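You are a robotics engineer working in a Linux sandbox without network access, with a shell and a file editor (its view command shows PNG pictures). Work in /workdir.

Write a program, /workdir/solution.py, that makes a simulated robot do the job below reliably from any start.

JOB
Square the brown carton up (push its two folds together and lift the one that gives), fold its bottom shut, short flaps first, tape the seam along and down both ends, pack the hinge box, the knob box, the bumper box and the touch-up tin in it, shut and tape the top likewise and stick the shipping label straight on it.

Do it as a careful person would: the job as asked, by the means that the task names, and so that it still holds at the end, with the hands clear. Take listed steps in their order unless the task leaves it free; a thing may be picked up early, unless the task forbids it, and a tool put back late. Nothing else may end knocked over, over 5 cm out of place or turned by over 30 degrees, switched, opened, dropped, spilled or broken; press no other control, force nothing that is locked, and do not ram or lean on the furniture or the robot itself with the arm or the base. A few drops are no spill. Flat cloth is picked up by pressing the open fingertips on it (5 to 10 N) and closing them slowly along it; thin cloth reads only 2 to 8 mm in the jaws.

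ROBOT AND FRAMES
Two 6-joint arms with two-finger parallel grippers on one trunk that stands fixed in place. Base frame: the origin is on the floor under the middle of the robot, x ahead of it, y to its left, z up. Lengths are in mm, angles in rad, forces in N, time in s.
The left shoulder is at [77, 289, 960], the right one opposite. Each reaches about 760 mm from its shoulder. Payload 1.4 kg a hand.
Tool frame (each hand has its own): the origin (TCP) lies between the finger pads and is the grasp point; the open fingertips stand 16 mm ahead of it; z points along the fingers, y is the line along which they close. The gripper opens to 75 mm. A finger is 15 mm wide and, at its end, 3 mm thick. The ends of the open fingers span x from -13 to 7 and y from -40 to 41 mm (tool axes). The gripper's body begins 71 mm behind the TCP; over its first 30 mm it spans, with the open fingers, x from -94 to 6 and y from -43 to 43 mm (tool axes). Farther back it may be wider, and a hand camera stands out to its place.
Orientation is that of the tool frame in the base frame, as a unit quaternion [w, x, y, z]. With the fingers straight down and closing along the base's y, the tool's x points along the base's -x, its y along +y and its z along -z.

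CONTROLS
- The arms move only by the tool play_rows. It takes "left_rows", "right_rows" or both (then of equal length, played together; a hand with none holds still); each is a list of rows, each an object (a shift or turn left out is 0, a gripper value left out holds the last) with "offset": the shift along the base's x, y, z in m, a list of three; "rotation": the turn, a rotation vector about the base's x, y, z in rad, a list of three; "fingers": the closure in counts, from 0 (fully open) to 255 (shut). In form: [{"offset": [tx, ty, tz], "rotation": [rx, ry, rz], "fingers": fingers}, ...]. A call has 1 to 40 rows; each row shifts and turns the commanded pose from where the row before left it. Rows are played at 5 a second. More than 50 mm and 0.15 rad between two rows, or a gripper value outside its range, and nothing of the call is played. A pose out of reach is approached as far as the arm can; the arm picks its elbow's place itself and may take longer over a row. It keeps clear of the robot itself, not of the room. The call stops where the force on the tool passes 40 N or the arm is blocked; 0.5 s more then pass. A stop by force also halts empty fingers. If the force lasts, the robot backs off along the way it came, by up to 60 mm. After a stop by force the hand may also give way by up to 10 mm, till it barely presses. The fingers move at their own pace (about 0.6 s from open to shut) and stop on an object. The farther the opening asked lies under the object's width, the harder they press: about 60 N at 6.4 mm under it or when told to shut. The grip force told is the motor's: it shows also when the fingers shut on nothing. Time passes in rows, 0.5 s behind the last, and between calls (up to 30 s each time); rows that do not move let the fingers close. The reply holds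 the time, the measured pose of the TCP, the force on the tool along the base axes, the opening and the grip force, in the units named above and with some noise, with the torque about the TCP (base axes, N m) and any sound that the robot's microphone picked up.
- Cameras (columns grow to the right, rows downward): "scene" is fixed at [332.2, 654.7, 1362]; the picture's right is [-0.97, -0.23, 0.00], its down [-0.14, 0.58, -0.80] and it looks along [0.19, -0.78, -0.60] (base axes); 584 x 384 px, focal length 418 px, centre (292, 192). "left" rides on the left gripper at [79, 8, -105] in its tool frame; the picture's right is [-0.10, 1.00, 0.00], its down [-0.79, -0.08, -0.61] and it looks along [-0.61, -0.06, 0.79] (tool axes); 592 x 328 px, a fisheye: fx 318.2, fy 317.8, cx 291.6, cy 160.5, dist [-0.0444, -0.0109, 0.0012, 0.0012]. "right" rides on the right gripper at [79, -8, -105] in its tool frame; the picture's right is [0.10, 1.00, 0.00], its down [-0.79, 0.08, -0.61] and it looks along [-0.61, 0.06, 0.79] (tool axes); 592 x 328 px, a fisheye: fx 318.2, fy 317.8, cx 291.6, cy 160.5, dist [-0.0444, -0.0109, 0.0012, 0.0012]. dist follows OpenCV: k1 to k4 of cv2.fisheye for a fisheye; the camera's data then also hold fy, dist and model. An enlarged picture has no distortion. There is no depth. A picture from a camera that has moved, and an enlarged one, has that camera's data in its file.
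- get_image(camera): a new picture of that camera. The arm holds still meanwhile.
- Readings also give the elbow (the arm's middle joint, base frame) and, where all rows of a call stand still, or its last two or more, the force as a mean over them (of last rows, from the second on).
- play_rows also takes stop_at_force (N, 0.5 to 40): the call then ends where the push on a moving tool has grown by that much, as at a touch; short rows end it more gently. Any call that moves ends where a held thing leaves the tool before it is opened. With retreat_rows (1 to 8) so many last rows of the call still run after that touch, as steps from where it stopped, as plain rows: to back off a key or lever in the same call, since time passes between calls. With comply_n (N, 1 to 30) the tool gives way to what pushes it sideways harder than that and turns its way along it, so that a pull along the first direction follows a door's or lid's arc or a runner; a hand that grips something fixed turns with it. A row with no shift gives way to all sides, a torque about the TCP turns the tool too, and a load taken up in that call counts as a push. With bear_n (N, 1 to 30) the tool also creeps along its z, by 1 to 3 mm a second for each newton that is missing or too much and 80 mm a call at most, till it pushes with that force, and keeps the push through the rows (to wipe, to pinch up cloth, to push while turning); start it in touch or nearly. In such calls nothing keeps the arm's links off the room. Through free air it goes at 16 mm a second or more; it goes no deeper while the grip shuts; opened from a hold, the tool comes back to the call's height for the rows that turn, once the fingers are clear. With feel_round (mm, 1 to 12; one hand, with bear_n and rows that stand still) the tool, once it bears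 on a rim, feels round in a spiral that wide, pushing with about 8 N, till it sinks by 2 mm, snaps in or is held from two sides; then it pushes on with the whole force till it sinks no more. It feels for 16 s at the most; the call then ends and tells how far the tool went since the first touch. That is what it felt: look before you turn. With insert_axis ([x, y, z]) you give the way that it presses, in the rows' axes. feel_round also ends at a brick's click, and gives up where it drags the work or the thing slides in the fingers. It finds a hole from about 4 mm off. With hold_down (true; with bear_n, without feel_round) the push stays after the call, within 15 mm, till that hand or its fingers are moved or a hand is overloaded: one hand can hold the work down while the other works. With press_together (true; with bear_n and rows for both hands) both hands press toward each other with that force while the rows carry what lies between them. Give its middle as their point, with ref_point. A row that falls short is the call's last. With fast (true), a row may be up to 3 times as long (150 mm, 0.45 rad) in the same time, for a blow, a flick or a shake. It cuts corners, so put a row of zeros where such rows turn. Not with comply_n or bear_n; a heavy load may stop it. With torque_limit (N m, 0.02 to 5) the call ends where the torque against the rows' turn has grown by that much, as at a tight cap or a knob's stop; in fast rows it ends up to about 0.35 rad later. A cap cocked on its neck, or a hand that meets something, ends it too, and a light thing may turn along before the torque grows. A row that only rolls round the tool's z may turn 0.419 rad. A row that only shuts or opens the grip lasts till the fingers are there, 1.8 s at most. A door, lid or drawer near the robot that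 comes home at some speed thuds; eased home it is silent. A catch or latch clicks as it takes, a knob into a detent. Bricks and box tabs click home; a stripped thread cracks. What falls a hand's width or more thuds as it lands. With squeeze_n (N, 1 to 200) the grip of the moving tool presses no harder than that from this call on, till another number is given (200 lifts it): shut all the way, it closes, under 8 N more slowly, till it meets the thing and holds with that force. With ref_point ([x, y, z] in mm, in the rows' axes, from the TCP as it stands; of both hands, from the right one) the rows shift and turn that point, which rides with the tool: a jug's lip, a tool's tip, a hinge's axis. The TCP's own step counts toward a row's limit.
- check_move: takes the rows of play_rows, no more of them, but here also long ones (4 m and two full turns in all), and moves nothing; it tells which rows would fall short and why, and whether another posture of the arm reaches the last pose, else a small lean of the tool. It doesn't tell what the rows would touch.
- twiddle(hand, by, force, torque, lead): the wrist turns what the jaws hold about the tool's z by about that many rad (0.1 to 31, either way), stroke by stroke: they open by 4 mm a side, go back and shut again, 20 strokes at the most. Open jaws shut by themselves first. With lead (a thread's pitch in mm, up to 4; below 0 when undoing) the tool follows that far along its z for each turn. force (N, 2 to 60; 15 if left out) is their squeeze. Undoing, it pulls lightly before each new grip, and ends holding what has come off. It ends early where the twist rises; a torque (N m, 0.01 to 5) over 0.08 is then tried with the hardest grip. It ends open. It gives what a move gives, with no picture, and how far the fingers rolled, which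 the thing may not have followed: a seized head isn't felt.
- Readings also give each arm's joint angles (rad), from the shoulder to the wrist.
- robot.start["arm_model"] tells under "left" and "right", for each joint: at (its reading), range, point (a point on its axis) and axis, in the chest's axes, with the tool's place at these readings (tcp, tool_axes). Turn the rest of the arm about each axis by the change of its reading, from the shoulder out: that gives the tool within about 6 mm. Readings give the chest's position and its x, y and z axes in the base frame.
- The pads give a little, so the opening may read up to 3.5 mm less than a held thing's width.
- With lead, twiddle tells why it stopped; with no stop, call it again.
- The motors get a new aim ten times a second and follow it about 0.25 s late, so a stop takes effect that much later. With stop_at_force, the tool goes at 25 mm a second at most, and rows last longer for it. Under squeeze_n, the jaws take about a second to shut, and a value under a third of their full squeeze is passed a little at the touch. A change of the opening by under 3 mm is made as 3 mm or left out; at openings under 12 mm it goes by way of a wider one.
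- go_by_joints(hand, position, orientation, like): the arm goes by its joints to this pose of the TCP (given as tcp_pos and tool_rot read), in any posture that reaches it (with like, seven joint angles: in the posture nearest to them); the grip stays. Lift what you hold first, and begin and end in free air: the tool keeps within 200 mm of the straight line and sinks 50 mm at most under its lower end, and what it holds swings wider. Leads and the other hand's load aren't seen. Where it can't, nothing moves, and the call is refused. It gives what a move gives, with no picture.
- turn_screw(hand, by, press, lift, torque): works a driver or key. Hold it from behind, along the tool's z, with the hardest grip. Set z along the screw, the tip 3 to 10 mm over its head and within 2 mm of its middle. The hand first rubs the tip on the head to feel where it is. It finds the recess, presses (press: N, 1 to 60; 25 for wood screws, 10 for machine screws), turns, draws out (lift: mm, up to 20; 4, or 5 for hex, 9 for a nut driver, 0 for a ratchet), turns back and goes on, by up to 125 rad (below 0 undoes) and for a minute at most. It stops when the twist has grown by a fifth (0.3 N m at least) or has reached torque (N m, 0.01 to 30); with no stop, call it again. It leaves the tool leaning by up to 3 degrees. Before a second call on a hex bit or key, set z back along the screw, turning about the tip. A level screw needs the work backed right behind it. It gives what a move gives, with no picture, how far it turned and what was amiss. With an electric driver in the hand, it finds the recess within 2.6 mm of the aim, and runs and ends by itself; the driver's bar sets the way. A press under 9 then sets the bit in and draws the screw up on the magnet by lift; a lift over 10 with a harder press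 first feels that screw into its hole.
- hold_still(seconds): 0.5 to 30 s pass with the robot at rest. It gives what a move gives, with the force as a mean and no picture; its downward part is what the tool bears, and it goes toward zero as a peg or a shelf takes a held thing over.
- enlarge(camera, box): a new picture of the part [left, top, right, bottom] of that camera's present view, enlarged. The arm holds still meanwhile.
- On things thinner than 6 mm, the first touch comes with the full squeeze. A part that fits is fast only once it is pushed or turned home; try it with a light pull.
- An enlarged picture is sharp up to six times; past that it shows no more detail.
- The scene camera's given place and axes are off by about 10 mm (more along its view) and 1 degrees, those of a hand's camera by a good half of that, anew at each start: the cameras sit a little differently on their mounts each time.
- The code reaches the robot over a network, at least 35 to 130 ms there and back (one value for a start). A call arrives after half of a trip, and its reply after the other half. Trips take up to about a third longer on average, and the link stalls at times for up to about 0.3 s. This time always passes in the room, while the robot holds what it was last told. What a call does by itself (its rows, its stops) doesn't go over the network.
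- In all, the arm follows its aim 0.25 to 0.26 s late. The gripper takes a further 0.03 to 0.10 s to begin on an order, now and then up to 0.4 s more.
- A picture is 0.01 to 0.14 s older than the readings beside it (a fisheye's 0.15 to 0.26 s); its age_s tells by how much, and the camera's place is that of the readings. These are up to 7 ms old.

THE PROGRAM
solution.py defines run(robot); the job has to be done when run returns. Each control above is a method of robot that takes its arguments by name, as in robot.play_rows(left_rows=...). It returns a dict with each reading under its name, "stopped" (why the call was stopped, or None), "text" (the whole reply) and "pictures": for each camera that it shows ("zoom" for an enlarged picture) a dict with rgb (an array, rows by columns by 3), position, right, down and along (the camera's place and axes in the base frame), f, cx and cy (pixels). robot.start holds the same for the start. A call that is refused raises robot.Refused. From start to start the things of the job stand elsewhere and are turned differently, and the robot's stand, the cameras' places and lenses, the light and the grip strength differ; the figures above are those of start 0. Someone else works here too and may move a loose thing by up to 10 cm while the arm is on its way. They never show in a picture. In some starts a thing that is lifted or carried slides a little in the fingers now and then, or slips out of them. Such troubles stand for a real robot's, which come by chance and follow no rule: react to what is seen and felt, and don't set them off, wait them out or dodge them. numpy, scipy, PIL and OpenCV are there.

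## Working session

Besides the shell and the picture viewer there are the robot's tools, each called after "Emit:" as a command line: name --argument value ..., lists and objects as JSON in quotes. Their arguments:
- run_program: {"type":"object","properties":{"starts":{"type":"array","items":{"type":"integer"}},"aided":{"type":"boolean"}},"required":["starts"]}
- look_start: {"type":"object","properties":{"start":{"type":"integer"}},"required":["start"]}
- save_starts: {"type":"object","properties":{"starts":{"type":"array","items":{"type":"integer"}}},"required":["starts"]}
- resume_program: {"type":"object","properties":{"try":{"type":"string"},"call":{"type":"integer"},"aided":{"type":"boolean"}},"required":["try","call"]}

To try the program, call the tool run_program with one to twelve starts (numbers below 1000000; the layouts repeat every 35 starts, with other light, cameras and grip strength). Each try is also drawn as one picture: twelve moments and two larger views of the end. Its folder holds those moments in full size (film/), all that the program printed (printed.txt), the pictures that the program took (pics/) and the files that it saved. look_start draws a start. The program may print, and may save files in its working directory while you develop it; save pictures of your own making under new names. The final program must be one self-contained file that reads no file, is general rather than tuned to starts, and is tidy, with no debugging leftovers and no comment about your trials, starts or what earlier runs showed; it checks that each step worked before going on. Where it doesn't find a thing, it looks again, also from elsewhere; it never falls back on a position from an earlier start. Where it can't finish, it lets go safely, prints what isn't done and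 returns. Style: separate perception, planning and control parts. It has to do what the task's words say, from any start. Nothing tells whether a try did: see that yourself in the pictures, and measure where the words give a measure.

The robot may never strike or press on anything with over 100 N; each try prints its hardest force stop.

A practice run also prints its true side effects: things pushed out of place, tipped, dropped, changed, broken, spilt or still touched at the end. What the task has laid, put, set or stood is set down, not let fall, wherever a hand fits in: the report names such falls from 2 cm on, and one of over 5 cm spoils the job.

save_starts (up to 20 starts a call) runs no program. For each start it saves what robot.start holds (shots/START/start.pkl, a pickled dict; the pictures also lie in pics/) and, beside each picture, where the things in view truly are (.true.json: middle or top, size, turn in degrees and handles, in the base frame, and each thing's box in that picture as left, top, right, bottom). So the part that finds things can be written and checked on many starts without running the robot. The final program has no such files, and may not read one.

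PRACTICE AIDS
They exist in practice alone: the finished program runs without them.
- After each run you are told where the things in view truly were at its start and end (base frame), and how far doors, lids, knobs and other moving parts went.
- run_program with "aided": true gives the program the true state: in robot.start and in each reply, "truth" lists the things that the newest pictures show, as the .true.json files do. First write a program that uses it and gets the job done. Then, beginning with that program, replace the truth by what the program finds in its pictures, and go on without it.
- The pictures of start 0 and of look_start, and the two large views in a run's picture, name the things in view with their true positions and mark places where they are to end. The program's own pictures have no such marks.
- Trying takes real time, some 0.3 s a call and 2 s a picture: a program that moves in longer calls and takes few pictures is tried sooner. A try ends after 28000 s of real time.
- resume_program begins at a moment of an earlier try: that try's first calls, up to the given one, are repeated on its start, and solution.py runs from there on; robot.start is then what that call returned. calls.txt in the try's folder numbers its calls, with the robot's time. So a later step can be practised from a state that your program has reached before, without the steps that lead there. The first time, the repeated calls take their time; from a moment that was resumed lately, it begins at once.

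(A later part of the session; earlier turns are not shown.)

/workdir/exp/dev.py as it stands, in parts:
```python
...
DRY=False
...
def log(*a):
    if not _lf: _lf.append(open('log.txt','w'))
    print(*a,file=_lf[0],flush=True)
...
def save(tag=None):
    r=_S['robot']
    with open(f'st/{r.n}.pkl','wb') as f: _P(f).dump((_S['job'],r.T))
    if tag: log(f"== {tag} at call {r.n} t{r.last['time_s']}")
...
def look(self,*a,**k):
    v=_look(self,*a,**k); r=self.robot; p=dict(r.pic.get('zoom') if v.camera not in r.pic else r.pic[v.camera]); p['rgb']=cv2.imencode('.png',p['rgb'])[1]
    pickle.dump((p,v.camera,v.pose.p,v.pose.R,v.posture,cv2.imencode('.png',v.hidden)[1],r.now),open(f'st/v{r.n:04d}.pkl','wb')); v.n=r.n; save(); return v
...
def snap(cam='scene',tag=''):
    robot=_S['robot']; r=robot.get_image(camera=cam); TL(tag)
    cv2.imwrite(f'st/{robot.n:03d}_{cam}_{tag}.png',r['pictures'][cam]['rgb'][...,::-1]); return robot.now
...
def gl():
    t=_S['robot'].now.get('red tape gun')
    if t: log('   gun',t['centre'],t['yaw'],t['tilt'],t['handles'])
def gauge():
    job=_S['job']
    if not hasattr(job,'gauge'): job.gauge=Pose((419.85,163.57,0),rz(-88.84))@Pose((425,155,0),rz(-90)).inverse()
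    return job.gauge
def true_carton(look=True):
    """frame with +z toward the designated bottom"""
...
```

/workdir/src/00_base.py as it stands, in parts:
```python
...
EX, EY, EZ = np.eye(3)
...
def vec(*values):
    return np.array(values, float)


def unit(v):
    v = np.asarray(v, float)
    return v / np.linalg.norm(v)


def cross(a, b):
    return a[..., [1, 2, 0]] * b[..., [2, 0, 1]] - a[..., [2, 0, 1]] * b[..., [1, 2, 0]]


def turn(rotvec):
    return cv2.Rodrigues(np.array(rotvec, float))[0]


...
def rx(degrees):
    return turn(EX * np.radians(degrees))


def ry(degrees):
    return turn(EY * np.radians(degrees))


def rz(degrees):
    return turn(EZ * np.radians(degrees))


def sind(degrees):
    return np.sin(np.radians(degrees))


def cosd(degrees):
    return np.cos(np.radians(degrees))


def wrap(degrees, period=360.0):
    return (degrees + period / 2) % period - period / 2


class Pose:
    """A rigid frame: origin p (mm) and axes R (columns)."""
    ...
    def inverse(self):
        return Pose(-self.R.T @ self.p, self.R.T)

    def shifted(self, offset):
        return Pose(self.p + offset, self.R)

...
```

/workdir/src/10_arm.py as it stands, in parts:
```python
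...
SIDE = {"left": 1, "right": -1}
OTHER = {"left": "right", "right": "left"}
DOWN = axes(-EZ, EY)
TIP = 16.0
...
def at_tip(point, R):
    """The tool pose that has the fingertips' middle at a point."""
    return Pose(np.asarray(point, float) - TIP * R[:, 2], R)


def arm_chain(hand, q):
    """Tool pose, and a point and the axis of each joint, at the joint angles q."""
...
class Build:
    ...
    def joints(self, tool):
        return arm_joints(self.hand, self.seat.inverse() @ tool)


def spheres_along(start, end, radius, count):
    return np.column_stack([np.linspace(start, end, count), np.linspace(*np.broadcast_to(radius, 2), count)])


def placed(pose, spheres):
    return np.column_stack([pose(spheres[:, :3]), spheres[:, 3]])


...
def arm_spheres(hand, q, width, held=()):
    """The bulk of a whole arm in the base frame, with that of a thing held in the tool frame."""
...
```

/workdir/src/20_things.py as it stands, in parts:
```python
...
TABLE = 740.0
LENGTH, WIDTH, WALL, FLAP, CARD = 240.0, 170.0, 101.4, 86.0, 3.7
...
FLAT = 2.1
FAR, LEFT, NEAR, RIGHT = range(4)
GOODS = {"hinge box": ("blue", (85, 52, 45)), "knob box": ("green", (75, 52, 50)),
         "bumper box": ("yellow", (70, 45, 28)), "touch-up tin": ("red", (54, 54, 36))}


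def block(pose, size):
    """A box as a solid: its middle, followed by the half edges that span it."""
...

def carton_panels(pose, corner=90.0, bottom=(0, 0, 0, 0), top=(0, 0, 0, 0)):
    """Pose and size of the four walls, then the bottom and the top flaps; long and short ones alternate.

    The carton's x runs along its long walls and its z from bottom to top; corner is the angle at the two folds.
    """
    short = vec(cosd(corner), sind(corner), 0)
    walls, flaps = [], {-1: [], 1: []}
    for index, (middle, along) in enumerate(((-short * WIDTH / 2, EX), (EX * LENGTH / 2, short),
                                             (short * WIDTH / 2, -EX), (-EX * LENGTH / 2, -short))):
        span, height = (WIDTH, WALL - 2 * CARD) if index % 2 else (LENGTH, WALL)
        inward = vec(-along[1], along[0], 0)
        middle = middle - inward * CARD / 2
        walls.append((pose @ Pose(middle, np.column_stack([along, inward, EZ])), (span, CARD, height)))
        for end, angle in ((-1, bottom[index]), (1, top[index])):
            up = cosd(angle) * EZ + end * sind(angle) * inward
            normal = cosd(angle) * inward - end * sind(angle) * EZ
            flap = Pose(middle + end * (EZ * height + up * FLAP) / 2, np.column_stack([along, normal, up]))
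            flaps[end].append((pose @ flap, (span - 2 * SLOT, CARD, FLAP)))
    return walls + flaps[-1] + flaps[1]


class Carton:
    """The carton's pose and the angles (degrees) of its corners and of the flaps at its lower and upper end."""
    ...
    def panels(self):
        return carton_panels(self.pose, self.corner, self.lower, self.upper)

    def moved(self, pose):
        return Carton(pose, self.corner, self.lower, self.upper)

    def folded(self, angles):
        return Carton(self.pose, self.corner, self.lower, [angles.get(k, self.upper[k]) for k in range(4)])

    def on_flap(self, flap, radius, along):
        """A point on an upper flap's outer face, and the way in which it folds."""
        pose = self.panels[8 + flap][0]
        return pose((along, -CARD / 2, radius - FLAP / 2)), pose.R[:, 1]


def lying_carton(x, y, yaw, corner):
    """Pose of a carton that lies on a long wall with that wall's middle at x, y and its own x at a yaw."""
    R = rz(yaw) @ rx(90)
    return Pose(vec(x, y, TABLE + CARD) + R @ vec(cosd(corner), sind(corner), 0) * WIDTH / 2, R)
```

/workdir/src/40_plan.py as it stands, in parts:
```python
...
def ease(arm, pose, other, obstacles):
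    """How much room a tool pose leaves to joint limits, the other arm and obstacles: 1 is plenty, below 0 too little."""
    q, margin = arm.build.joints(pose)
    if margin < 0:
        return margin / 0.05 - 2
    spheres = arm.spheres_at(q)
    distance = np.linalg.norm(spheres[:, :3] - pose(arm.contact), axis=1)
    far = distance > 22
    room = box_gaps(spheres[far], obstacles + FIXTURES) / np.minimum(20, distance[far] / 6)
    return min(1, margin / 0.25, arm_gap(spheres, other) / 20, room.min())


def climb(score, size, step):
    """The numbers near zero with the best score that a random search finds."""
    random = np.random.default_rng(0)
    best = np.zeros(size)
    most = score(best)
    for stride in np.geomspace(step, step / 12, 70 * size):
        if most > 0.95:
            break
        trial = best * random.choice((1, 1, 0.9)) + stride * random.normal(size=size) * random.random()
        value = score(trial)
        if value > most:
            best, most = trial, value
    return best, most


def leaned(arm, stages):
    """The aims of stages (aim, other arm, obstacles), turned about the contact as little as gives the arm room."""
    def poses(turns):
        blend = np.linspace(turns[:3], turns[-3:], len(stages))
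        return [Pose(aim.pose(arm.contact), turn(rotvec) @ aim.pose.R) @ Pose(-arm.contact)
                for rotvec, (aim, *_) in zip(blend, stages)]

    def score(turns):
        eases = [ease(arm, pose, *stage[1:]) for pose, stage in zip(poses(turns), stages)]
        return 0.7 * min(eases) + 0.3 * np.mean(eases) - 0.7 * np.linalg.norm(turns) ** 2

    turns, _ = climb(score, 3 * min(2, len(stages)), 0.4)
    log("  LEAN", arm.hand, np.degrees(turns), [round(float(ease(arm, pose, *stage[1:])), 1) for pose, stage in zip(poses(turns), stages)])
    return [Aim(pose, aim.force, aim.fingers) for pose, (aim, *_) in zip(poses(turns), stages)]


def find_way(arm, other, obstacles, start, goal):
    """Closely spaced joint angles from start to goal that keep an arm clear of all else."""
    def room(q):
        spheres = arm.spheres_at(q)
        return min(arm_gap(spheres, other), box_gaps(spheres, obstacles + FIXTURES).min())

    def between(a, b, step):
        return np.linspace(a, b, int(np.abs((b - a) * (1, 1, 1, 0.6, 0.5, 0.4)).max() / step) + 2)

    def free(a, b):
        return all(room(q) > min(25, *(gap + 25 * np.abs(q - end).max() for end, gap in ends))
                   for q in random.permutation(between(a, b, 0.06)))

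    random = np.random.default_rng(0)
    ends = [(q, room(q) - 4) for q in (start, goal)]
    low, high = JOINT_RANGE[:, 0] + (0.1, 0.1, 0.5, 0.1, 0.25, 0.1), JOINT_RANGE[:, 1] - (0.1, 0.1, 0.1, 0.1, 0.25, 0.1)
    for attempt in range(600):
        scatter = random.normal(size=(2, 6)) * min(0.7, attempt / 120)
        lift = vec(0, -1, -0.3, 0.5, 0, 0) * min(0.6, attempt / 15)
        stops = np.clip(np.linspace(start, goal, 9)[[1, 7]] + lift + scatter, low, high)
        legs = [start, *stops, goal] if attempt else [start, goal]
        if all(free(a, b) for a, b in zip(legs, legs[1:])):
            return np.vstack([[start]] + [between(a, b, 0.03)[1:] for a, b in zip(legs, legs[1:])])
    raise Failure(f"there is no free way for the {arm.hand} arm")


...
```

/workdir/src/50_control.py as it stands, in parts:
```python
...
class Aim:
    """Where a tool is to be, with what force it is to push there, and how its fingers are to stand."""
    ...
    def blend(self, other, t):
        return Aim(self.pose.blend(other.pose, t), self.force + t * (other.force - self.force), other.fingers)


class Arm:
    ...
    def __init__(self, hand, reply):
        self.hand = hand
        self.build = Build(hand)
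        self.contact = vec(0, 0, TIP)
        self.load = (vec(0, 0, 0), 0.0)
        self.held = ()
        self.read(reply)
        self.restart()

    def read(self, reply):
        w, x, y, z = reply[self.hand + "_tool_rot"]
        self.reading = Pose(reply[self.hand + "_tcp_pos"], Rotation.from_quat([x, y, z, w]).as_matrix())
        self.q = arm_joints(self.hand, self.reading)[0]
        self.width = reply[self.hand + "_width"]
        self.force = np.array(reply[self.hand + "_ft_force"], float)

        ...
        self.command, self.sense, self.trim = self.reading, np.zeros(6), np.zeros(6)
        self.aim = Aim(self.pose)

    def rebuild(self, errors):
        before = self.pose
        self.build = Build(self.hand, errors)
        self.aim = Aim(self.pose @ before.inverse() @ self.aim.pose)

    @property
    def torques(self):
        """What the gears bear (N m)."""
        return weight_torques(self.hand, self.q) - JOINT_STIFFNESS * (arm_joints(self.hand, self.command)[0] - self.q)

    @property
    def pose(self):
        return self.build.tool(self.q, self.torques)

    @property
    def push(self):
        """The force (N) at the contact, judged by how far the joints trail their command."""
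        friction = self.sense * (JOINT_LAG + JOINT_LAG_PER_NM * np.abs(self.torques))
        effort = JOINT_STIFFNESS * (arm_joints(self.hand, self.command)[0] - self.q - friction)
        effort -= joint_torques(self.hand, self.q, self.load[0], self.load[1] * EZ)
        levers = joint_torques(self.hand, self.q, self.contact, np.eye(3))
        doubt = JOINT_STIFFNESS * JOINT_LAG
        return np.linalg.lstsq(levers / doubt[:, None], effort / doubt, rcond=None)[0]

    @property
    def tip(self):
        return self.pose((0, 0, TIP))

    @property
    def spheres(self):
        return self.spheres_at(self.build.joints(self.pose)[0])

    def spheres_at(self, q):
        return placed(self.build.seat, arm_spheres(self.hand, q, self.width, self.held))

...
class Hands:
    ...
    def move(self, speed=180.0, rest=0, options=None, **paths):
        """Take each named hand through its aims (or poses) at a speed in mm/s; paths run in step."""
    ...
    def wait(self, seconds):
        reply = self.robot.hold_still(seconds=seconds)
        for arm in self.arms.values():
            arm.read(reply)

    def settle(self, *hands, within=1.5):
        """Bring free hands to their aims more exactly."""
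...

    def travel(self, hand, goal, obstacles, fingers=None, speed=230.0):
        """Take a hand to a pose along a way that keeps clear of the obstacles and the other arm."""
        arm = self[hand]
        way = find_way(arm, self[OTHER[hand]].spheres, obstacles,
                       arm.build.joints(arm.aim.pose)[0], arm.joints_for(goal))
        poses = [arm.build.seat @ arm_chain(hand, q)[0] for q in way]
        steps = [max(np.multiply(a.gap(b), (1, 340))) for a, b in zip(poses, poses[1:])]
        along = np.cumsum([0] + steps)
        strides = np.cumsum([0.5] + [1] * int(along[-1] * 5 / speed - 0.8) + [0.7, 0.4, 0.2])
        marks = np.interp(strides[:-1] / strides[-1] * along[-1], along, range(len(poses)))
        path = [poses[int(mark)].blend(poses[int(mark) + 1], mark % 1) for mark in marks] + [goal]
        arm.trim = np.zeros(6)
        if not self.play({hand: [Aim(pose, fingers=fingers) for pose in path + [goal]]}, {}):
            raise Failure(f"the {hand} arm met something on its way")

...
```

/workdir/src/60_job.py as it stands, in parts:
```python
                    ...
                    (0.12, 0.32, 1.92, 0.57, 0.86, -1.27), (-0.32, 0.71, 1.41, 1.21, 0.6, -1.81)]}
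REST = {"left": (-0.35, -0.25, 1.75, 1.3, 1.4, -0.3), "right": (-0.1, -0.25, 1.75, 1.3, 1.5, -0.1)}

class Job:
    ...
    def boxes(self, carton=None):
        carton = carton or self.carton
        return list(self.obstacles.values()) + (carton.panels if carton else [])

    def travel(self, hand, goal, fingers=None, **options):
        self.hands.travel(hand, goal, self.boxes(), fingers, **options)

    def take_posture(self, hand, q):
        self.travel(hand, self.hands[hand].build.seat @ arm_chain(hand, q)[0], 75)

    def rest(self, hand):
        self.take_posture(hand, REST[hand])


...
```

```bash
cd /workdir && python3 - <<'E'
p='src/20_things.py'; s=open(p).read()
s=s.replace('''FAR, LEFT, NEAR, RIGHT = range(4)
''','''FAR, LEFT, NEAR, RIGHT = range(4)
END, FLANK, LID = LENGTH / 2 + CARD, WIDTH / 2 + CARD, (WALL + CARD) / 2
ON_FLAPS, ON_WALL, ON_BOTTOM = TABLE + WALL / 2 + FLAP, TABLE + FLANK, TABLE + LID
FLOOR = TABLE + 2 * CARD
GUN_HEIGHT, ROLLER, ROLLER_RADIUS = TABLE + 29, vec(141, -50, 0), 12.0
''')
s=s.replace('''def carton_panels(''','''def standing(x, y, yaw, z):
    return Pose((x, y, z), rz(yaw))


def gun_spheres():
    """The tape gun's bulk in its own frame, whose x runs from the handle to the head."""
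    roll = [(32 + 28 * cosd(angle), 7 + 28 * sind(angle), 0, 32) for angle in range(0, 360, 60)]
    head = [(100, -25, 0, 30), (*ROLLER[:2], 16, 14), (*ROLLER[:2], -16, 14)]
    return np.vstack([spheres_along((-145, -16, 0), (-35, -16, 0), 18, 5), roll, head])


def box_spheres(size):
    """Spheres that about fill a box."""
    return np.array([(*(np.multiply(corner, np.subtract(size, 22)) / 2), 14)
                     for corner in itertools.product((-1, 0, 1), (-1, 1), (-1, 1))])


def carton_panels(''',1)
open(p,'w').write(s)

p='src/40_plan.py'; s=open(p).read()
a=s.index('def leaned'); b=s.index('def find_way')
s=s[:a]+'''def eases(hands, paths, scenes):
    """The ease of every pose in the hands' paths, which run in step through scenes of obstacles."""
    values = []
    for hand, path in paths.items():
        other = hands[OTHER[hand]]
        for index, (pose, obstacles) in enumerate(zip(path, scenes)):
            partner = paths[other.hand][index] if other.hand in paths else other.aim.pose
            values.append(ease(hands[hand], pose, other.spheres_at(other.build.joints(partner)[0]), obstacles))
    return values


def tuned(hands, paths, scenes, size):
    """The paths, out of those that some numbers near zero give, that leave the arms room."""
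    def score(numbers):
        values = eases(hands, paths(numbers), scenes)
        return 0.7 * min(values) + 0.3 * np.mean(values) - 0.7 * numbers @ numbers

    numbers, _ = climb(score, size, 0.4)
    log("  LEAN", np.degrees(numbers), np.array(eases(hands, paths(numbers), scenes)))
    return paths(numbers)


def leaned(hands, paths, scenes):
    """The hands' paths, with each tool turned about its contact as little as gives the arms room."""
    def turned(numbers):
        return {hand: [Pose(pose(hands[hand].contact), turn(rotvec) @ pose.R) @ Pose(-hands[hand].contact)
                       for pose, rotvec in zip(path, np.linspace(*ends, len(path)))]
                for (hand, path), ends in zip(paths.items(), numbers.reshape(-1, 2, 3))}

    return tuned(hands, turned, scenes, 6 * len(paths))


'''+s[b:]
s=s.replace("np.geomspace(step, step / 12, 70 * size)","np.geomspace(step, step / 10, 40 * size)")
s=s.replace('''        trial = best * random.choice((1, 1, 0.9)) + stride * random.normal(size=size) * random.random()
''','''        chosen = random.random(size) < max(0.3, 2 / size)
        trial = best * random.choice((1, 1, 0.9)) + stride * random.normal(size=size) * chosen * random.random()
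''')
open(p,'w').write(s)

p='src/50_control.py'; s=open(p).read()
s=s.replace('''    @property
    def tip(self):
        return self.pose((0, 0, TIP))
''','''    @property
    def point(self):
        """Where the contact is."""
        return self.pose(self.contact)

    def touching(self, point, R):
        """The tool pose that has the contact at a point."""
        return Pose(point, R) @ Pose(-self.contact)

    def hold(self, thing, spheres, weight):
        """Note that the hand holds a thing, whose pose is given in the tool frame."""
        self.held, self.load = (placed(thing, spheres),), (thing.p, weight)

    def release(self):
        self.held, self.load = (), (vec(0, 0, 0), 0.0)
''')
s=s.replace('''        self.load = (vec(0, 0, 0), 0.0)
        self.held = ()
''','''        self.release()
''')
open(p,'w').write(s)

p='src/60_job.py'; s=open(p).read()
s=s.replace('''    def take_posture(''','''    def tuned(self, paths, cartons, size):
        return tuned(self.hands, paths, [self.boxes(carton) for carton in cartons], size)

    def leaned(self, paths, cartons):
        return leaned(self.hands, paths, [self.boxes(carton) for carton in cartons])

    def take_posture(''')
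open(p,'w').write(s)
E
cat > src/63_carry.py <<'E'
def carry(job, paths, cartons, axis, force, width):
    """Clamp the carton along one of its axes between both hands' fingertips and take it through some places."""
    hands = job.hands
    aims = {hand: [Aim(pose, -SIDE[hand] * force * carton.pose.R @ axis) for pose, carton in zip(path, cartons)]
            for hand, path in paths.items()}

    def off(aim, gap):
        return aim.pose.shifted(-gap * unit(aim.force))

    for hand, path in aims.items():
        job.travel(hand, off(path[0], 28), width)
    hands.move(60, **{hand: off(path[0], 10) for hand, path in aims.items()})
    hands.settle(*SIDE, within=3)
    hands.move(40, **{hand: [path[0].pose, path[0]] for hand, path in aims.items()})
    hands.move(100, **{hand: path[1:-1] for hand, path in aims.items()})
    hands.move(45, **{hand: [path[-1]] * 3 + [path[-1].pose, off(path[-1], 30)] for hand, path in aims.items()})
    job.carton = cartons[-1]


def tumble(job, grip, tilt, height):
    """Roll the carton forward by a quarter turn; grip is the way from its middle to where its ends are held."""
    start = Pose(job.carton.pose.p, rz(wrap(job.carton.pose.yaw - 90, 180)))
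    end = Pose((*job.places["turn"], height), ry(90))
    frames = [start]
    for share in (0, 0.25, 0.5, 0.75, 1):
        frame = start.blend(end, share)
        frame.p[2] = TABLE + 22 + (start.p[2] - TABLE) * cosd(90 * share) + (height - TABLE) * sind(90 * share)
        frames.append(frame)
    frames.append(end)
    cartons = [job.carton.moved(frame @ start.inverse() @ job.carton.pose) for frame in frames]

    def paths(numbers):
        spin, *tilts = vec(24, tilt, tilt) + np.degrees(numbers)
        return {hand: [frame @ job.hands[hand].touching(grip + side * END * EY,
                                                        ry(spin) @ rz(side * lean) @ rx(-90 * side) @ DOWN)
                       for frame in frames] for (hand, side), lean in zip(SIDE.items(), tilts)}

    for hand in SIDE:
        job.hands[hand].contact = vec(4, 0, TIP)
    carry(job, job.tuned(paths, cartons, 3), cartons, EX * np.sign(job.carton.pose.R[1, 0]), 6, 45)


def shift_carton(job, place, yaw):
    """Slide the standing carton to a place and a yaw, by its ends or, when it points far ahead, by its sides."""
    start = job.carton.pose
    end = standing(*place, yaw, start.p[2])
    cartons = [job.carton.moved(start.blend(end, share).shifted(lift * EZ))
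               for share, lift in ((0, 0), (0.02, 4), (0.33, 4), (0.67, 4), (0.95, 4), (1, 0))]
    by_ends = min(start.yaw, yaw) > 40

    def grip(hand, pose):
        side = SIDE[hand]
        if by_ends:
            return pose((side * (END + 2), 0, 25)), rz(0.7 * (pose.yaw - 90)) @ rx(-27 * side) @ ry(-10 - 10 * side)
        return pose((0, side * (FLANK + 2), 25)), pose.R @ rx(-27 * side) @ ry(19 * side - 19)

    paths = {}
    for hand in SIDE:
        job.hands[hand].contact = vec(3, 0, TIP)
        grips = [grip(hand, carton.pose) for carton in cartons]
        paths[hand] = [job.hands[hand].touching(point, R @ DOWN) for point, R in grips]
    carry(job, job.leaned(paths, cartons), cartons, EX if by_ends else EY, 4 + 0.5 * job.payload, 0)


E
cat > src/65_flaps.py <<'E'
def fold_pair(job, flaps, angles, radius, along, leans, torque):
    """Fold two facing upper flaps with closed fingertips, and hold them till their creases have set.

    Each hand has its flap and the tool's axes, in the carton's frame, at some of the angles.
    """
    hands, carton = job.hands, job.carton
    cartons = [carton.folded({flap: max(angle, carton.upper[flap]) for flap in flaps.values()}) for angle in angles]
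    paths, pushes = {}, {}
    for hand, flap in flaps.items():
        keys = leans[hand]
        turns = Slerp(list(keys), Rotation.from_matrix(list(keys.values())))(np.clip(angles, min(keys), max(keys)))
        points, ways = zip(*[carton.folded({flap: angle}).on_flap(flap, radius, SIDE[hand] * along) for angle in angles])
        paths[hand] = [hands[hand].touching(point, carton.pose.R @ R @ DOWN) for point, R in zip(points, turns.as_matrix())]
        pushes[hand] = [way * 1000 * torque / radius * np.clip((angle - carton.upper[flap]) / 20, 0, 1)
                        for way, angle in zip(ways, angles)]
    paths = job.leaned(paths, cartons)
    for hand, path in paths.items():
        job.travel(hand, path[0], 0)
    hands.settle(*SIDE, within=3)
    hands.move(90, **{hand: list(map(Aim, path, pushes[hand])) for hand, path in paths.items()})
    hands.wait(8)
    reached = {flap: carton.flap_angle(flap, hands[hand].point) for hand, flap in flaps.items()}
    log("  FOLD", reached)
    free = np.searchsorted(angles, 0.3 * min(reached.values()))
    hands.move(110, **{hand: path[free:][::-1] for hand, path in paths.items()})
    job.carton = carton.folded({flap: 0.6 * angle for flap, angle in reached.items()})
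    return min(reached.values())


def fold_short_flaps(job):
    """Press the short flaps so far in that they stay level."""
    leans = {}
    for hand, side in SIDE.items():
        job.hands[hand].contact = vec(-1, 0, TIP)
        leans[hand] = {angle: rz(-90) @ rx(-side * tilt) @ ry(pitch)
                       for angle, tilt, pitch in ((0, 55, -15), (90, 20, 0), (135, 2, 8))}
    angles = [-20, 0, 20, 45, 70, 95, 120, 140, 157]
    return fold_pair(job, {"left": LEFT, "right": RIGHT}, angles, 54, 33, leans, 0.2) > 140


def crease_long_flaps(job):
    """Lay the long flaps down on the short ones; they spring back to stand half shut."""
    for hand in SIDE:
        job.hands[hand].contact = vec(3, 0, TIP)
    leans = {"left": {0: rx(-50), 90: rx(-35)}, "right": {0: rx(30) @ ry(-38), 90: rx(25) @ ry(-25)}}
    return fold_pair(job, {"left": NEAR, "right": FAR}, [-15, 0, 15, 30, 50, 70, 92], 68, 0, leans, 0.48) > 80


E
python3 - <<'E'
p='/workdir/src/20_things.py'; s=open(p).read()
s=s.replace('''        return pose((along, -CARD / 2, radius - FLAP / 2)), pose.R[:, 1]
''','''        return pose((along, -CARD / 2, radius - FLAP / 2)), pose.R[:, 1]

    def flap_angle(self, flap, point):
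        """The angle at which an upper flap touches a point."""
        _, inward, up = self.folded({flap: 0}).panels[8 + flap][0].inverse()(point) + EZ * FLAP / 2
        return np.degrees(np.arctan2(inward, up))
''')
open(p,'w').write(s)
E
cat > src/70_gun.py <<'E'
GUN_WEIGHT = 4.0
FORWARD_GRIP, BACKWARD_GRIP = Pose((-75, -16, -3), DOWN), Pose((-55, -16, -3), rz(180) @ DOWN)


def take_gun(job, grip):
    """Grip the lying gun's handle with the left hand."""
    hands, arm = job.hands, job.hands.left
    arm.contact = vec(0, 0, 0)
    gun = find_gun(job)
    job.travel("left", (gun @ grip).shifted(90 * EZ), 65)
    hands.move(100, left=gun @ grip)
    hands.settle("left")
    hands.grip(left=0)
    arm.hold(grip.inverse(), gun_spheres(), GUN_WEIGHT)
    job.obstacles.pop("gun", None)
    return gun


def lay_gun(job, gun, grip):
    """Set the held gun down from just above its place and leave it."""
    hands = job.hands
    hands.settle("left", within=3)
    hands.move(50, rest=1, left=[gun @ grip, Aim(gun @ grip, -GUN_WEIGHT * EZ)])
    hands.left.release()
    hands.left.aim = Aim(gun @ grip)
    hands.grip(left=60)
    hands.move(left=(gun @ grip).shifted(90 * EZ))
    job.gun = gun
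    job.obstacles["gun"] = (gun, (307, 125, 58))


def swing_gun(job, grip, goal):
    """Move the lying gun to a place near by, just above the table."""
    gun = take_gun(job, grip)
    job.hands.move(110, left=[(gun.blend(goal, share) @ grip).shifted(18 * EZ) for share in np.linspace(0, 1, 5)])
    lay_gun(job, goal, grip)


class Seam:
    """Aims for the gun's roller and for the hand that holds the flaps, along the carton's upper seam."""

    def __init__(self, job, grip):
        self.hands, self.grip = job.hands, grip
        self.top = job.carton.pose @ Pose(LID * EZ)
        self.lean = np.interp(self.top.p[0], (420, 475), (56, 62))
        job.hands.left.contact, job.hands.right.contact = grip.inverse()(ROLLER), vec(6, 0, TIP)

    def roller(self, along, up, slope, push=0, press=0):
        """The roller's middle at a place, with the handle rising ahead of it at a slope (degrees)."""
        gun = self.top @ Pose((along, 0, up), ry(-slope) @ rz(180) @ rx(90)) @ Pose(-ROLLER)
        return Aim(gun @ self.grip, self.top.R @ (push, 0, -press))

    def holder(self, place, heading, lean, push, press):
        return Aim(self.top @ self.hands.right.touching(place, rz(heading) @ ry(-lean) @ DOWN),
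                   self.top.R @ (push, 0, -press))

    def astride(self, up=0, push=0, press=0, heading=62, aside=0):
        """One fingertip on each long flap, ahead of the roller."""
        return self.holder((40, aside, up), heading, self.lean, push, press)

    def beside(self, up=0, push=0, press=0, aside=-63):
        """Both fingertips on one long flap, out of the roller's way."""
        return self.holder((-20, aside, up), 72, 52, push, press)

    def roll(self, *aims, speed=50, **holder):
        """Take the roller through aims, and tell where it has got to."""
        self.hands.move(speed, rest=1, left=list(aims), **holder)
        log("  R", self.top.inverse()(self.hands.left.point), self.top.R.T @ self.hands.left.push)
        return self.top.inverse()(self.hands.left.point)


def hold_flaps_shut(job, seam):
    hands = job.hands
    job.travel("right", seam.astride(78, heading=45).pose, 75)
    hands.settle("right", within=2.5)
    hands.move(50, rest=2, right=[seam.astride(48, heading=45), seam.astride(15, press=9, heading=52),
                                  seam.astride(press=14)])
    log("  HOLD", seam.top.inverse()(hands.right.point))
    job.carton = job.carton.folded({NEAR: 90, FAR: 90})


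def draw_tape(job, seam):
    """Roll the tape up one end, along the seam and down the other end, and cut it."""
    wall, top, roller = END + ROLLER_RADIUS, ROLLER_RADIUS, seam.roller
    job.travel("left", roller(-wall - 35, -48, 92).pose)
    seam.roll(roller(-wall - 7, -48, 90))
    job.hands.settle("left")
    seam.roll(roller(-wall, -48, 90, push=7), speed=30, right=seam.astride(push=-6, press=14))
    up = -33 - seam.roll(roller(-wall, -25, 90, push=7))[2]
    seam.roll(roller(-wall, up, 90, push=7))
    seam.roll(roller(-wall, up, 90, push=1), right=seam.astride(press=14))
    along = -112 - 116 - seam.roll(roller(-wall, top, 90, push=1), roller(-116, top + 2, 90), roller(-116, top, 90, press=2))[0]
    seam.roll(roller(along, top, 90, press=2), roller(along, top, 90, press=8), roller(-55, top, 88, press=8))
    seam.roll(roller(-55, top, 88, press=10), speed=80,
              right=[seam.astride(), seam.astride(15), seam.astride(15, aside=-80), seam.beside(15, aside=-80),
                     seam.beside(15), seam.beside(), seam.beside(press=14)])
    along = 90 + 113 - seam.roll(roller(30, top, 62, press=8), roller(90, top, 42, press=7.5))[0]
    seam.roll(roller(along, top, 42, press=7.5))
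    up = -20 - seam.roll(roller(along, top, 42, press=2), roller(along + 20, top, 42, press=2),
                         roller(along + 26, -5, 42), roller(along + 26, -8, 42, push=-2))[2]
    seam.roll(roller(wall + 3, up, 42, push=-2))
    seam.roll(roller(wall + 3, up, 42, push=-7.5), right=seam.beside(push=6, press=14))
    seam.roll(roller(wall + 3, up - 38, 42, push=-7.5))
    seam.roll(roller(wall + 3, up - 38, 42, push=-2), right=seam.beside(push=1, press=14))
    seam.roll(roller(wall + 3, up - 66, 42, push=-2))
    seam.roll(roller(wall + 3, up - 66, 52, push=-2), roller(wall + 9, up - 66, 62, push=-5), right=seam.beside(push=3, press=14))
    seam.roll(roller(wall + 9, up - 66, 62), roller(wall + 45, up - 55, 62), right=seam.beside(press=14))


def tape_seam(job):
    job.rest("right")
    gun = take_gun(job, BACKWARD_GRIP)
    job.hands.move(100, left=(gun @ BACKWARD_GRIP).shifted(110 * EZ))
    seam = Seam(job, BACKWARD_GRIP)
    hold_flaps_shut(job, seam)
    draw_tape(job, seam)
    job.hands.move(80, right=[seam.beside(), seam.beside(35, aside=-80)])
    job.rest("right")
    job.hands.left.contact = vec(0, 0, 0)
    job.travel("left", (gun @ BACKWARD_GRIP).shifted(90 * EZ))
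    job.hands.move(100, left=(gun @ BACKWARD_GRIP).shifted(20 * EZ))
    lay_gun(job, gun, BACKWARD_GRIP)


E
cat > src/75_goods.py <<'E'
BITE = 20.0


def good_grip(name, turned=0, pitch=0, roll=0):
    """The tool's pose in a good's frame, with the fingertips some way below its top."""
    return at_tip(EZ * (GOODS[name][1][2] / 2 - BITE), rz(turned) @ rx(roll) @ ry(pitch) @ DOWN)


def take_good(job, name, grip):
    hands, arm = job.hands, job.hands.right
    pose, size = job.obstacles[name]
    arm.contact = vec(0, 0, TIP)
    job.travel("right", (pose @ grip).shifted(75 * EZ), 75)
    hands.move(120, right=(pose @ grip).shifted(32 * EZ))
    hands.settle("right")
    hands.move(70, right=pose @ grip)
    hands.settle("right")
    hands.grip(35, right=0)
    del job.obstacles[name]
    arm.hold(grip.inverse(), box_spheres(size), 0.0)
    hands.move(100, rest=2, right=(pose @ grip).shifted(80 * EZ))
    log("  WEIGHT", name, arm.push)


def pack_good(job, name, across, support, nudge=0):
    """Set a good down in the carton, and push it on toward a long wall."""
    hands, arm, carton = job.hands, job.hands.right, job.carton.pose
    size = GOODS[name][1]
    pose = find_good(job, name)
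    grip = max((good_grip(name, turned) for turned in range(0, 360, 180 if size[0] > size[1] else 30)),
               key=lambda grip: ease(arm, pose @ grip, hands.left.spheres, [box for box in job.boxes() if box[0] is not pose]))
    take_good(job, name, grip)

    def tool(across, height):
        point = np.r_[carton((0, across, 0))[:2], height]
        outward = unit(np.r_[point[:2] - (60, -300), 0])
        lean = turn(cross(outward, EZ) * np.interp(height, (840, 980), (0, 0.35)))
        return at_tip(point, lean @ carton.R @ DOWN)

    seat = support + size[2] - BITE
    rim = ON_BOTTOM + WALL / 2 + FLAP
    job.travel("right", tool(across, rim + 20 + size[2] - BITE))
    hands.move(120, right=[tool(across, height) for height in (910, 850)])
    hands.settle("right")
    hands.move(90, right=tool(across, seat + 12))
    hands.settle("right")
    hands.move(35, rest=1, right=[tool(across, seat), Aim(tool(across, seat), -2 * EZ)])
    arm.release()
    hands.grip(right=size[1] + 7)
    hands.move(80, right=tool(across, seat + BITE + 12))
    if nudge:
        side = np.sign(nudge)
        behind = across - side * (size[1] / 2 + 14)
        last = tool(nudge - side * (size[1] / 2 + 5), seat)
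        hands.move(80, right=[Aim(tool(behind, seat + BITE + 12), fingers=0)] * 2 + [tool(behind, seat)])
        hands.move(45, rest=2, right=Aim(last, side * 1.5 * carton.R[:, 1]))
        hands.move(80, right=tool(0, seat + 10))
    hands.move(150, right=[tool(0, height) for height in (850, 910, rim + 30)])


E
cat > exp/stub.py <<'E'
def find_carton(job):
    vs=[job.eyes.look(c) for c in ('left','right','scene')]
    if DRY: return
    cv2.imwrite(f'st/{vs[-1].n:03d}_c.png',vs[-1].rgb[...,::-1])
    C=true_carton(False); P=job.carton.pose
    d=wrap(C.yaw-P.yaw,180); log('  CE',C.p-P.p,round(d,1))
    job.carton=job.carton.moved(Pose((*C.p[:2],P.p[2]),rz(d)@P.R))
def tpose(n):
    t=_S['robot'].T[n]; return gauge()@Pose(t['centre'],rz(t['yaw']))
def find_good(job,name):
    job.eyes.look('scene'); job.obstacles[name]=(tpose(name),GOODS[name][1]); return job.obstacles[name][0]
def find_gun(job):
    job.eyes.look('scene'); gl(); return job.gun if DRY else tpose('red tape gun')
def GL(job):
    for n in GOODS:
        t=_S['robot'].now.get(n)
        if t: P=job.carton.pose.inverse()@tpose(n); log('  G',n,P.p,round(wrap(P.yaw,180)),t['tilt'])
E
cat > exp/e35.py <<'E'
exec(open('/workdir/exp/stub.py').read())
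def main(robot,job,H):
    job.obstacles={'leaflet':job.obstacles['leaflet'],'blocks':(Pose((500,-700,760)),(600,420,44)),'feeder':(Pose((640,-260,778)),(120,120,76))}
    job.gun=tpose('red tape gun'); job.obstacles['gun']=(job.gun,(307,125,58)); job.payload=0
    for n in GOODS: find_good(job,n)
    job.places={'turn':(415,50),'pack':(405,-25),'tape':(417,25)}
    job.carton=Carton(job.carton.pose,upper=[90]*4); find_carton(job)
    tumble(job,vec(0,0,0),35,ON_WALL); find_carton(job); save('T2')
    tumble(job,vec(-22,0,25),30,ON_BOTTOM); job.carton=Carton(standing(*job.places['turn'],90,ON_BOTTOM),lower=[90]*4); find_carton(job); save('T3')
    shift_carton(job,job.places['pack'],90); find_carton(job); job.rest('left'); save('shifted')
    for n,a,s,g in (('knob box',-27,FLOOR,-59),('bumper box',27,FLOOR,62.5),('hinge box',6,FLOOR,0),('touch-up tin',6,FLOOR+45,0)):
        pack_good(job,n,a,s,g); snap('right'); GL(job); find_carton(job); save(n)
E
time ./mk e35 046_start8 273
```

```text
  LEAN [-1.8  8.9 -0.4] [0.2 0.2 0.2 0.2 0.2 0.2 0.2 0.2 0.2 0.2 0.2 0.2 0.2 0.2]
  LEAN [ 0.1 18.3 -1.5] [0.3 0.3 0.3 0.3 0.3 0.3 0.3 0.4 0.4 0.4 0.4 0.4 0.4 0.4]
  LEAN [ 7.7 -0.   1.  14.3 -0.2 -1.1  3.7 -1.   1.4  2.7  1.  -1.5] [-1.2 -1.2 -1.1 -1.  -1.1 -1.1 -1.1 -1.1 -1.1 -1.2 -1.2 -1.2]
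GAPS {} GUARD {}
dry ok, rows 632
real	0m11.140s
user	0m11.065s
sys	0m0.214s
```

```bash
cd /workdir && python3 - <<'E'
def sub(p,*pairs):
    s=open(p).read()
    for a,b in zip(pairs[::2],pairs[1::2]):
        assert a in s,(p,a); s=s.replace(a,b)
    open(p,'w').write(s)
open('sub.py','w').write('''def sub(p,*pairs):
    import glob
    p=p if '/' in p or p.endswith('.py') else glob.glob('/workdir/src/'+p+'*')[0]
    s=open(p).read()
    for a,b in zip(pairs[::2],pairs[1::2]):
        assert a in s,(p,a); s=s.replace(a,b)
    open(p,'w').write(s)
def cut(p,a,b,new):
    import glob
    p=p if '/' in p or p.endswith('.py') else glob.glob('/workdir/src/'+p+'*')[0]
    s=open(p).read(); i=s.index(a); j=s.index(b,i+1) if b else len(s)
    open(p,'w').write(s[:i]+new+s[j:])
''')
from sub import *
sub('50','''        self.contact = vec(0, 0, TIP)
        self.release()
''','''        self.prepare((0, 0, TIP), 75)
        self.release()
''','''    def touching(''','''    def prepare(self, contact, opening):
        """Choose the point of the tool that is to touch next, and the opening with which the hand travels."""
        self.contact, self.opening = vec(*contact), opening

    def touching(''','''        return self.spheres_at(self.build.joints(self.pose)[0])
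''','''        return placed(self.build.seat, arm_spheres(self.hand, self.build.joints(self.pose)[0], self.width, self.held))
''','arm_spheres(self.hand, q, self.width, self.held)','arm_spheres(self.hand, q, self.width if self.held else self.opening, self.held)',
'def travel(self, hand, goal, obstacles, fingers=None, speed','def travel(self, hand, goal, obstacles, speed',
'        arm.trim = np.zeros(6)\n        if not','        arm.trim = np.zeros(6)\n        fingers = None if arm.held else arm.opening\n        if not')
sub('40','''    distance = np.linalg.norm(spheres[:, :3] - pose(arm.contact), axis=1)
''','''    distance = cdist(spheres[:, :3], pose(arm.contact + np.outer((-0.5, 0, 0.5), arm.opening * EY))).min(1)
''')
sub('60','''goal, fingers=None, **options):
        self.hands.travel(hand, goal, self.boxes(), fingers, **options)''','''goal):
        self.hands.travel(hand, goal, self.boxes())''','''        self.travel(hand, self.hands[hand].build.seat @ arm_chain(hand, q)[0], 75)''','''        self.hands[hand].prepare((0, 0, TIP), 75)
        self.travel(hand, self.hands[hand].build.seat @ arm_chain(hand, q)[0])''','"left": (-0.35, -0.25, 1.75, 1.3, 1.4, -0.3)','"left": (-1.0, -0.25, 1.75, 1.3, 1.4, -0.3)')
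sub('63','axis, force, width','axis, force','28), width)','28))','.contact = vec(4, 0, TIP)','.prepare((4, 0, TIP), 45)',', 6, 45)',', 6)','.contact = vec(3, 0, TIP)','.prepare((3, 0, TIP), 0)','job.payload, 0)','job.payload)')
sub('65','path[0], 0)','path[0])','.contact = vec(-1, 0, TIP)','.prepare((-1, 0, TIP), 0)','.contact = vec(3, 0, TIP)','.prepare((3, 0, TIP), 0)')
sub('70','    arm.contact = vec(0, 0, 0)\n','    arm.prepare((0, 0, 0), 65)\n','90 * EZ), 65)','90 * EZ))','''        job.hands.left.contact, job.hands.right.contact = grip.inverse()(ROLLER), vec(6, 0, TIP)
''','''        job.hands.left.contact = grip.inverse()(ROLLER)
        job.hands.right.prepare((6, 0, TIP), 75)
''','.pose, 75)','.pose)')
sub('75','arm.contact = vec(0, 0, TIP)','arm.prepare((0, 0, TIP), 75)','75 * EZ), 75)','75 * EZ))','    pose = find_good(job, name)\n','    pose = find_good(job, name)\n    arm.prepare((0, 0, TIP), 75)\n')
E
time ./mk e35 046_start8 273
```

```text
  LEAN [ 0.9 14.7  1.6] [1. 1. 1. 1. 1. 1. 1. 1. 1. 1. 1. 1. 1. 1.]
  LEAN [ 1.6 22.1 -1.9] [0.7 0.7 0.7 0.7 0.7 0.7 0.7 0.7 1.  1.  1.  1.  1.  0.8]
  LEAN [-6.5 -0.1 -8.6 -5.4 -6.6 -8.4  6.2  0.6 -6.3  6.4  1.  -5.4] [1 1 1 1 1 1 1 1 1 1 1 1]
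GAPS {} GUARD {}
dry ok, rows 629
real	0m12.418s
user	0m12.414s
sys	0m0.186s
```

Emit:
resume_program --try "046_start8" --call 273 --aided true

```text
start 8: the program ran to its end; ended at 800 s after 188 calls; force stops 0; side effects: none; picture: runs/052_start8/film.png
truly, at the start (base frame, mm): brown carton middle [425.0, 155.0, 742.0], turned -90.0 degrees; hinge box middle [325.0, -199.0, 762.0], turned -158.0 degrees; brown carton inside top [380.0, 155.0, 828.0], turned -90.0 degrees; knob box middle [343.0, -383.0, 765.0], turned -12.0 degrees; bumper box middle [368.0, -297.0, 754.0], turned 104.0 degrees; touch-up tin middle [454.0, -314.0, 758.0], turned -143.0 degrees; shipping label middle [615.0, -260.0, 815.0], turned -90.0 degrees; brown carton front bottom flap middle [331.0, 155.0, 742.0], turned to 0.0 degrees (shut 90.0, open 0.0); brown carton left bottom flap middle [335.0, 190.0, 749.0], turned to 0.0 degrees (shut 90.0, open 0.0); brown carton back bottom flap middle [331.0, -15.0, 752.0], turned to 0.0 degrees (shut 90.0, open 0.0); brown carton left wall middle [425.0, 190.0, 749.0], turned to 2.0 degrees (shut 90.0, open 0.0); brown carton back wall middle [425.0, -15.0, 752.0], turned to 178.0 degrees (shut 90.0, open 0.0); brown carton front top flap middle [519.0, 155.0, 742.0], turned to 0.0 degrees (shut 90.0, open 0.0); brown carton left top flap middle [515.0, 190.0, 749.0], turned to 0.0 degrees (shut 90.0, open 0.0); brown carton back top flap middle [519.0, -15.0, 752.0], turned to 0.0 degrees (shut 90.0, open 0.0); red tape gun middle [444.0, 402.0, 769.0], turned 5.0 degrees
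truly, at the end (base frame, mm): brown carton middle [472.0, -255.0, 792.0], turned -156.0 degrees; hinge box middle [285.0, -240.0, 762.0], turned -158.0 degrees; brown carton inside top [437.0, -175.0, 748.0], turned -156.0 degrees; knob box middle [460.0, -229.0, 772.0], turned 24.0 degrees; bumper box middle [416.0, -116.0, 757.0], turned 24.0 degrees; shipping label middle [615.0, -260.0, 815.0], turned -90.0 degrees; brown carton front top flap middle [472.0, -255.0, 886.0], turned to -0.0 degrees (shut 90.0, open 0.0); brown carton back top flap middle [408.0, -94.0, 886.0], turned to 0.3 degrees (shut 90.0, open 0.0); brown carton right top flap middle [328.0, -224.0, 882.0], turned to -1.4 degrees (shut 90.0, open 0.0); brown carton left top flap middle [552.0, -124.0, 882.0], turned to -1.2 degrees (shut 90.0, open 0.0); brown carton back wall middle [408.0, -93.0, 792.0], turned to 87.9 degrees (shut 90.0, open 0.0); brown carton right wall middle [328.0, -223.0, 792.0], turned to 92.1 degrees (shut 90.0, open 0.0); brown carton left wall middle [551.0, -125.0, 792.0], turned to 92.1 degrees (shut 90.0, open 0.0); brown carton front bottom flap middle [455.0, -215.0, 742.0], turned to 90.0 degrees (shut 90.0, open 0.0); brown carton back bottom flap middle [425.0, -133.0, 742.0], turned to 90.0 degrees (shut 90.0, open 0.0); brown carton right bottom flap middle [369.0, -207.0, 745.0], turned to 89.8 degrees (shut 90.0, open 0.0)
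truly, parts that move: brown carton front bottom flap turns from 90 (shut) to 0 (open) degrees: 0 at the start, 0 to 90.3 on the way, 90 at the end; brown carton left bottom flap turns from 90 (shut) to 0 (open) degrees: 0 at the start, 0 to 94.5 on the way, 89.8 at the end; brown carton back bottom flap turns from 90 (shut) to 0 (open) degrees: 0 at the start, 0 to 90.3 on the way, 90 at the end; brown carton left wall turns from 90 (shut) to 0 (open) degrees: 2 at the start, 2 to 92.1 on the way, 92.1 at the end; brown carton back wall turns from 90 (shut) to 0 (open) degrees: 178 at the start, 87.9 to 178 on the way, 87.9 at the end; brown carton front top flap turns from 90 (shut) to 0 (open) degrees: 0 at the start, -1.9 to 4.2 on the way, -0 at the end; brown carton left top flap turns from 90 (shut) to 0 (open) degrees: 0 at the start, -1.4 to 0 on the way, -1.2 at the end; brown carton back top flap turns from 90 (shut) to 0 (open) degrees: 0 at the start, -1.5 to 1.6 on the way, 0.3 at the end
```

```bash
cd /workdir && W=130 ./last 'STOP|TEXT|==|ERR|  CE|Fail|  G |WEIGHT' 4 0.7
```

```text
runs/052_start8/
  CE [-0.8  3.1 -0.1] -1.0
  CE [0.2 1.4 0. ] -0.2
== T2 at call 295 t568.0
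  CE [-5.5  0.9 -0.2] 2.8
== T3 at call 308 t592.0
  CE [-0.3  2.2 -0.3] -0.7
== shifted at call 324 t627.0
  WEIGHT knob box [-0.3 -0.1 -0.6]
  G hinge box [-170.5   75.5  -30.6] -67 0
  G knob box [ -1.8 -67.  -20.6] 0 0
  G bumper box [-267.1   29.4  -38.6] 16 0
  CE [ 8.4 -0.3 -0.3] 0.2
== knob box at call 357 t667.1
  WEIGHT bumper box [-0.2 -0.3  0.1]
  TEXT 382 the right forearm leant on something, up to 5 N
  G hinge box [-170.    84.5  -30.6] -67 0
  G knob box [  3.1 -55.5 -20.6] 0 0
  G bumper box [  6.6  65.6 -35.6] 0 0
  G touch-up tin [-281.2  -47.8  -34.6] -51 0
  CE [-3.   4.9 -0.4] -0.5
== bumper box at call 391 t709.3
  WEIGHT hinge box [-1.1 -0.2 -1. ]
  G hinge box [-218.1  118.4  -30.6] -66 0
  G knob box [-201.6  -53.1  -20.6] -64 0
  G bumper box [-89.3  -5.9 -35.6] -65 0
  G touch-up tin [-285.7  -53.3  -34.6] -51 0
  CE [  29.  -146.9   -0.3] -64.2
== hinge box at call 426 t752.4
  WEIGHT touch-up tin [-0.1  0.1 -2. ]
  G hinge box [-166.2    0.6  -30.6] -2 0
  G knob box [ -1.5 -59.4 -20.6] 0 0
  G bumper box [  3.5  61.7 -35.6] 0 0
  CE [ 2.4  0.  -0.3] 0.1
== touch-up tin at call 461 t799.4
```

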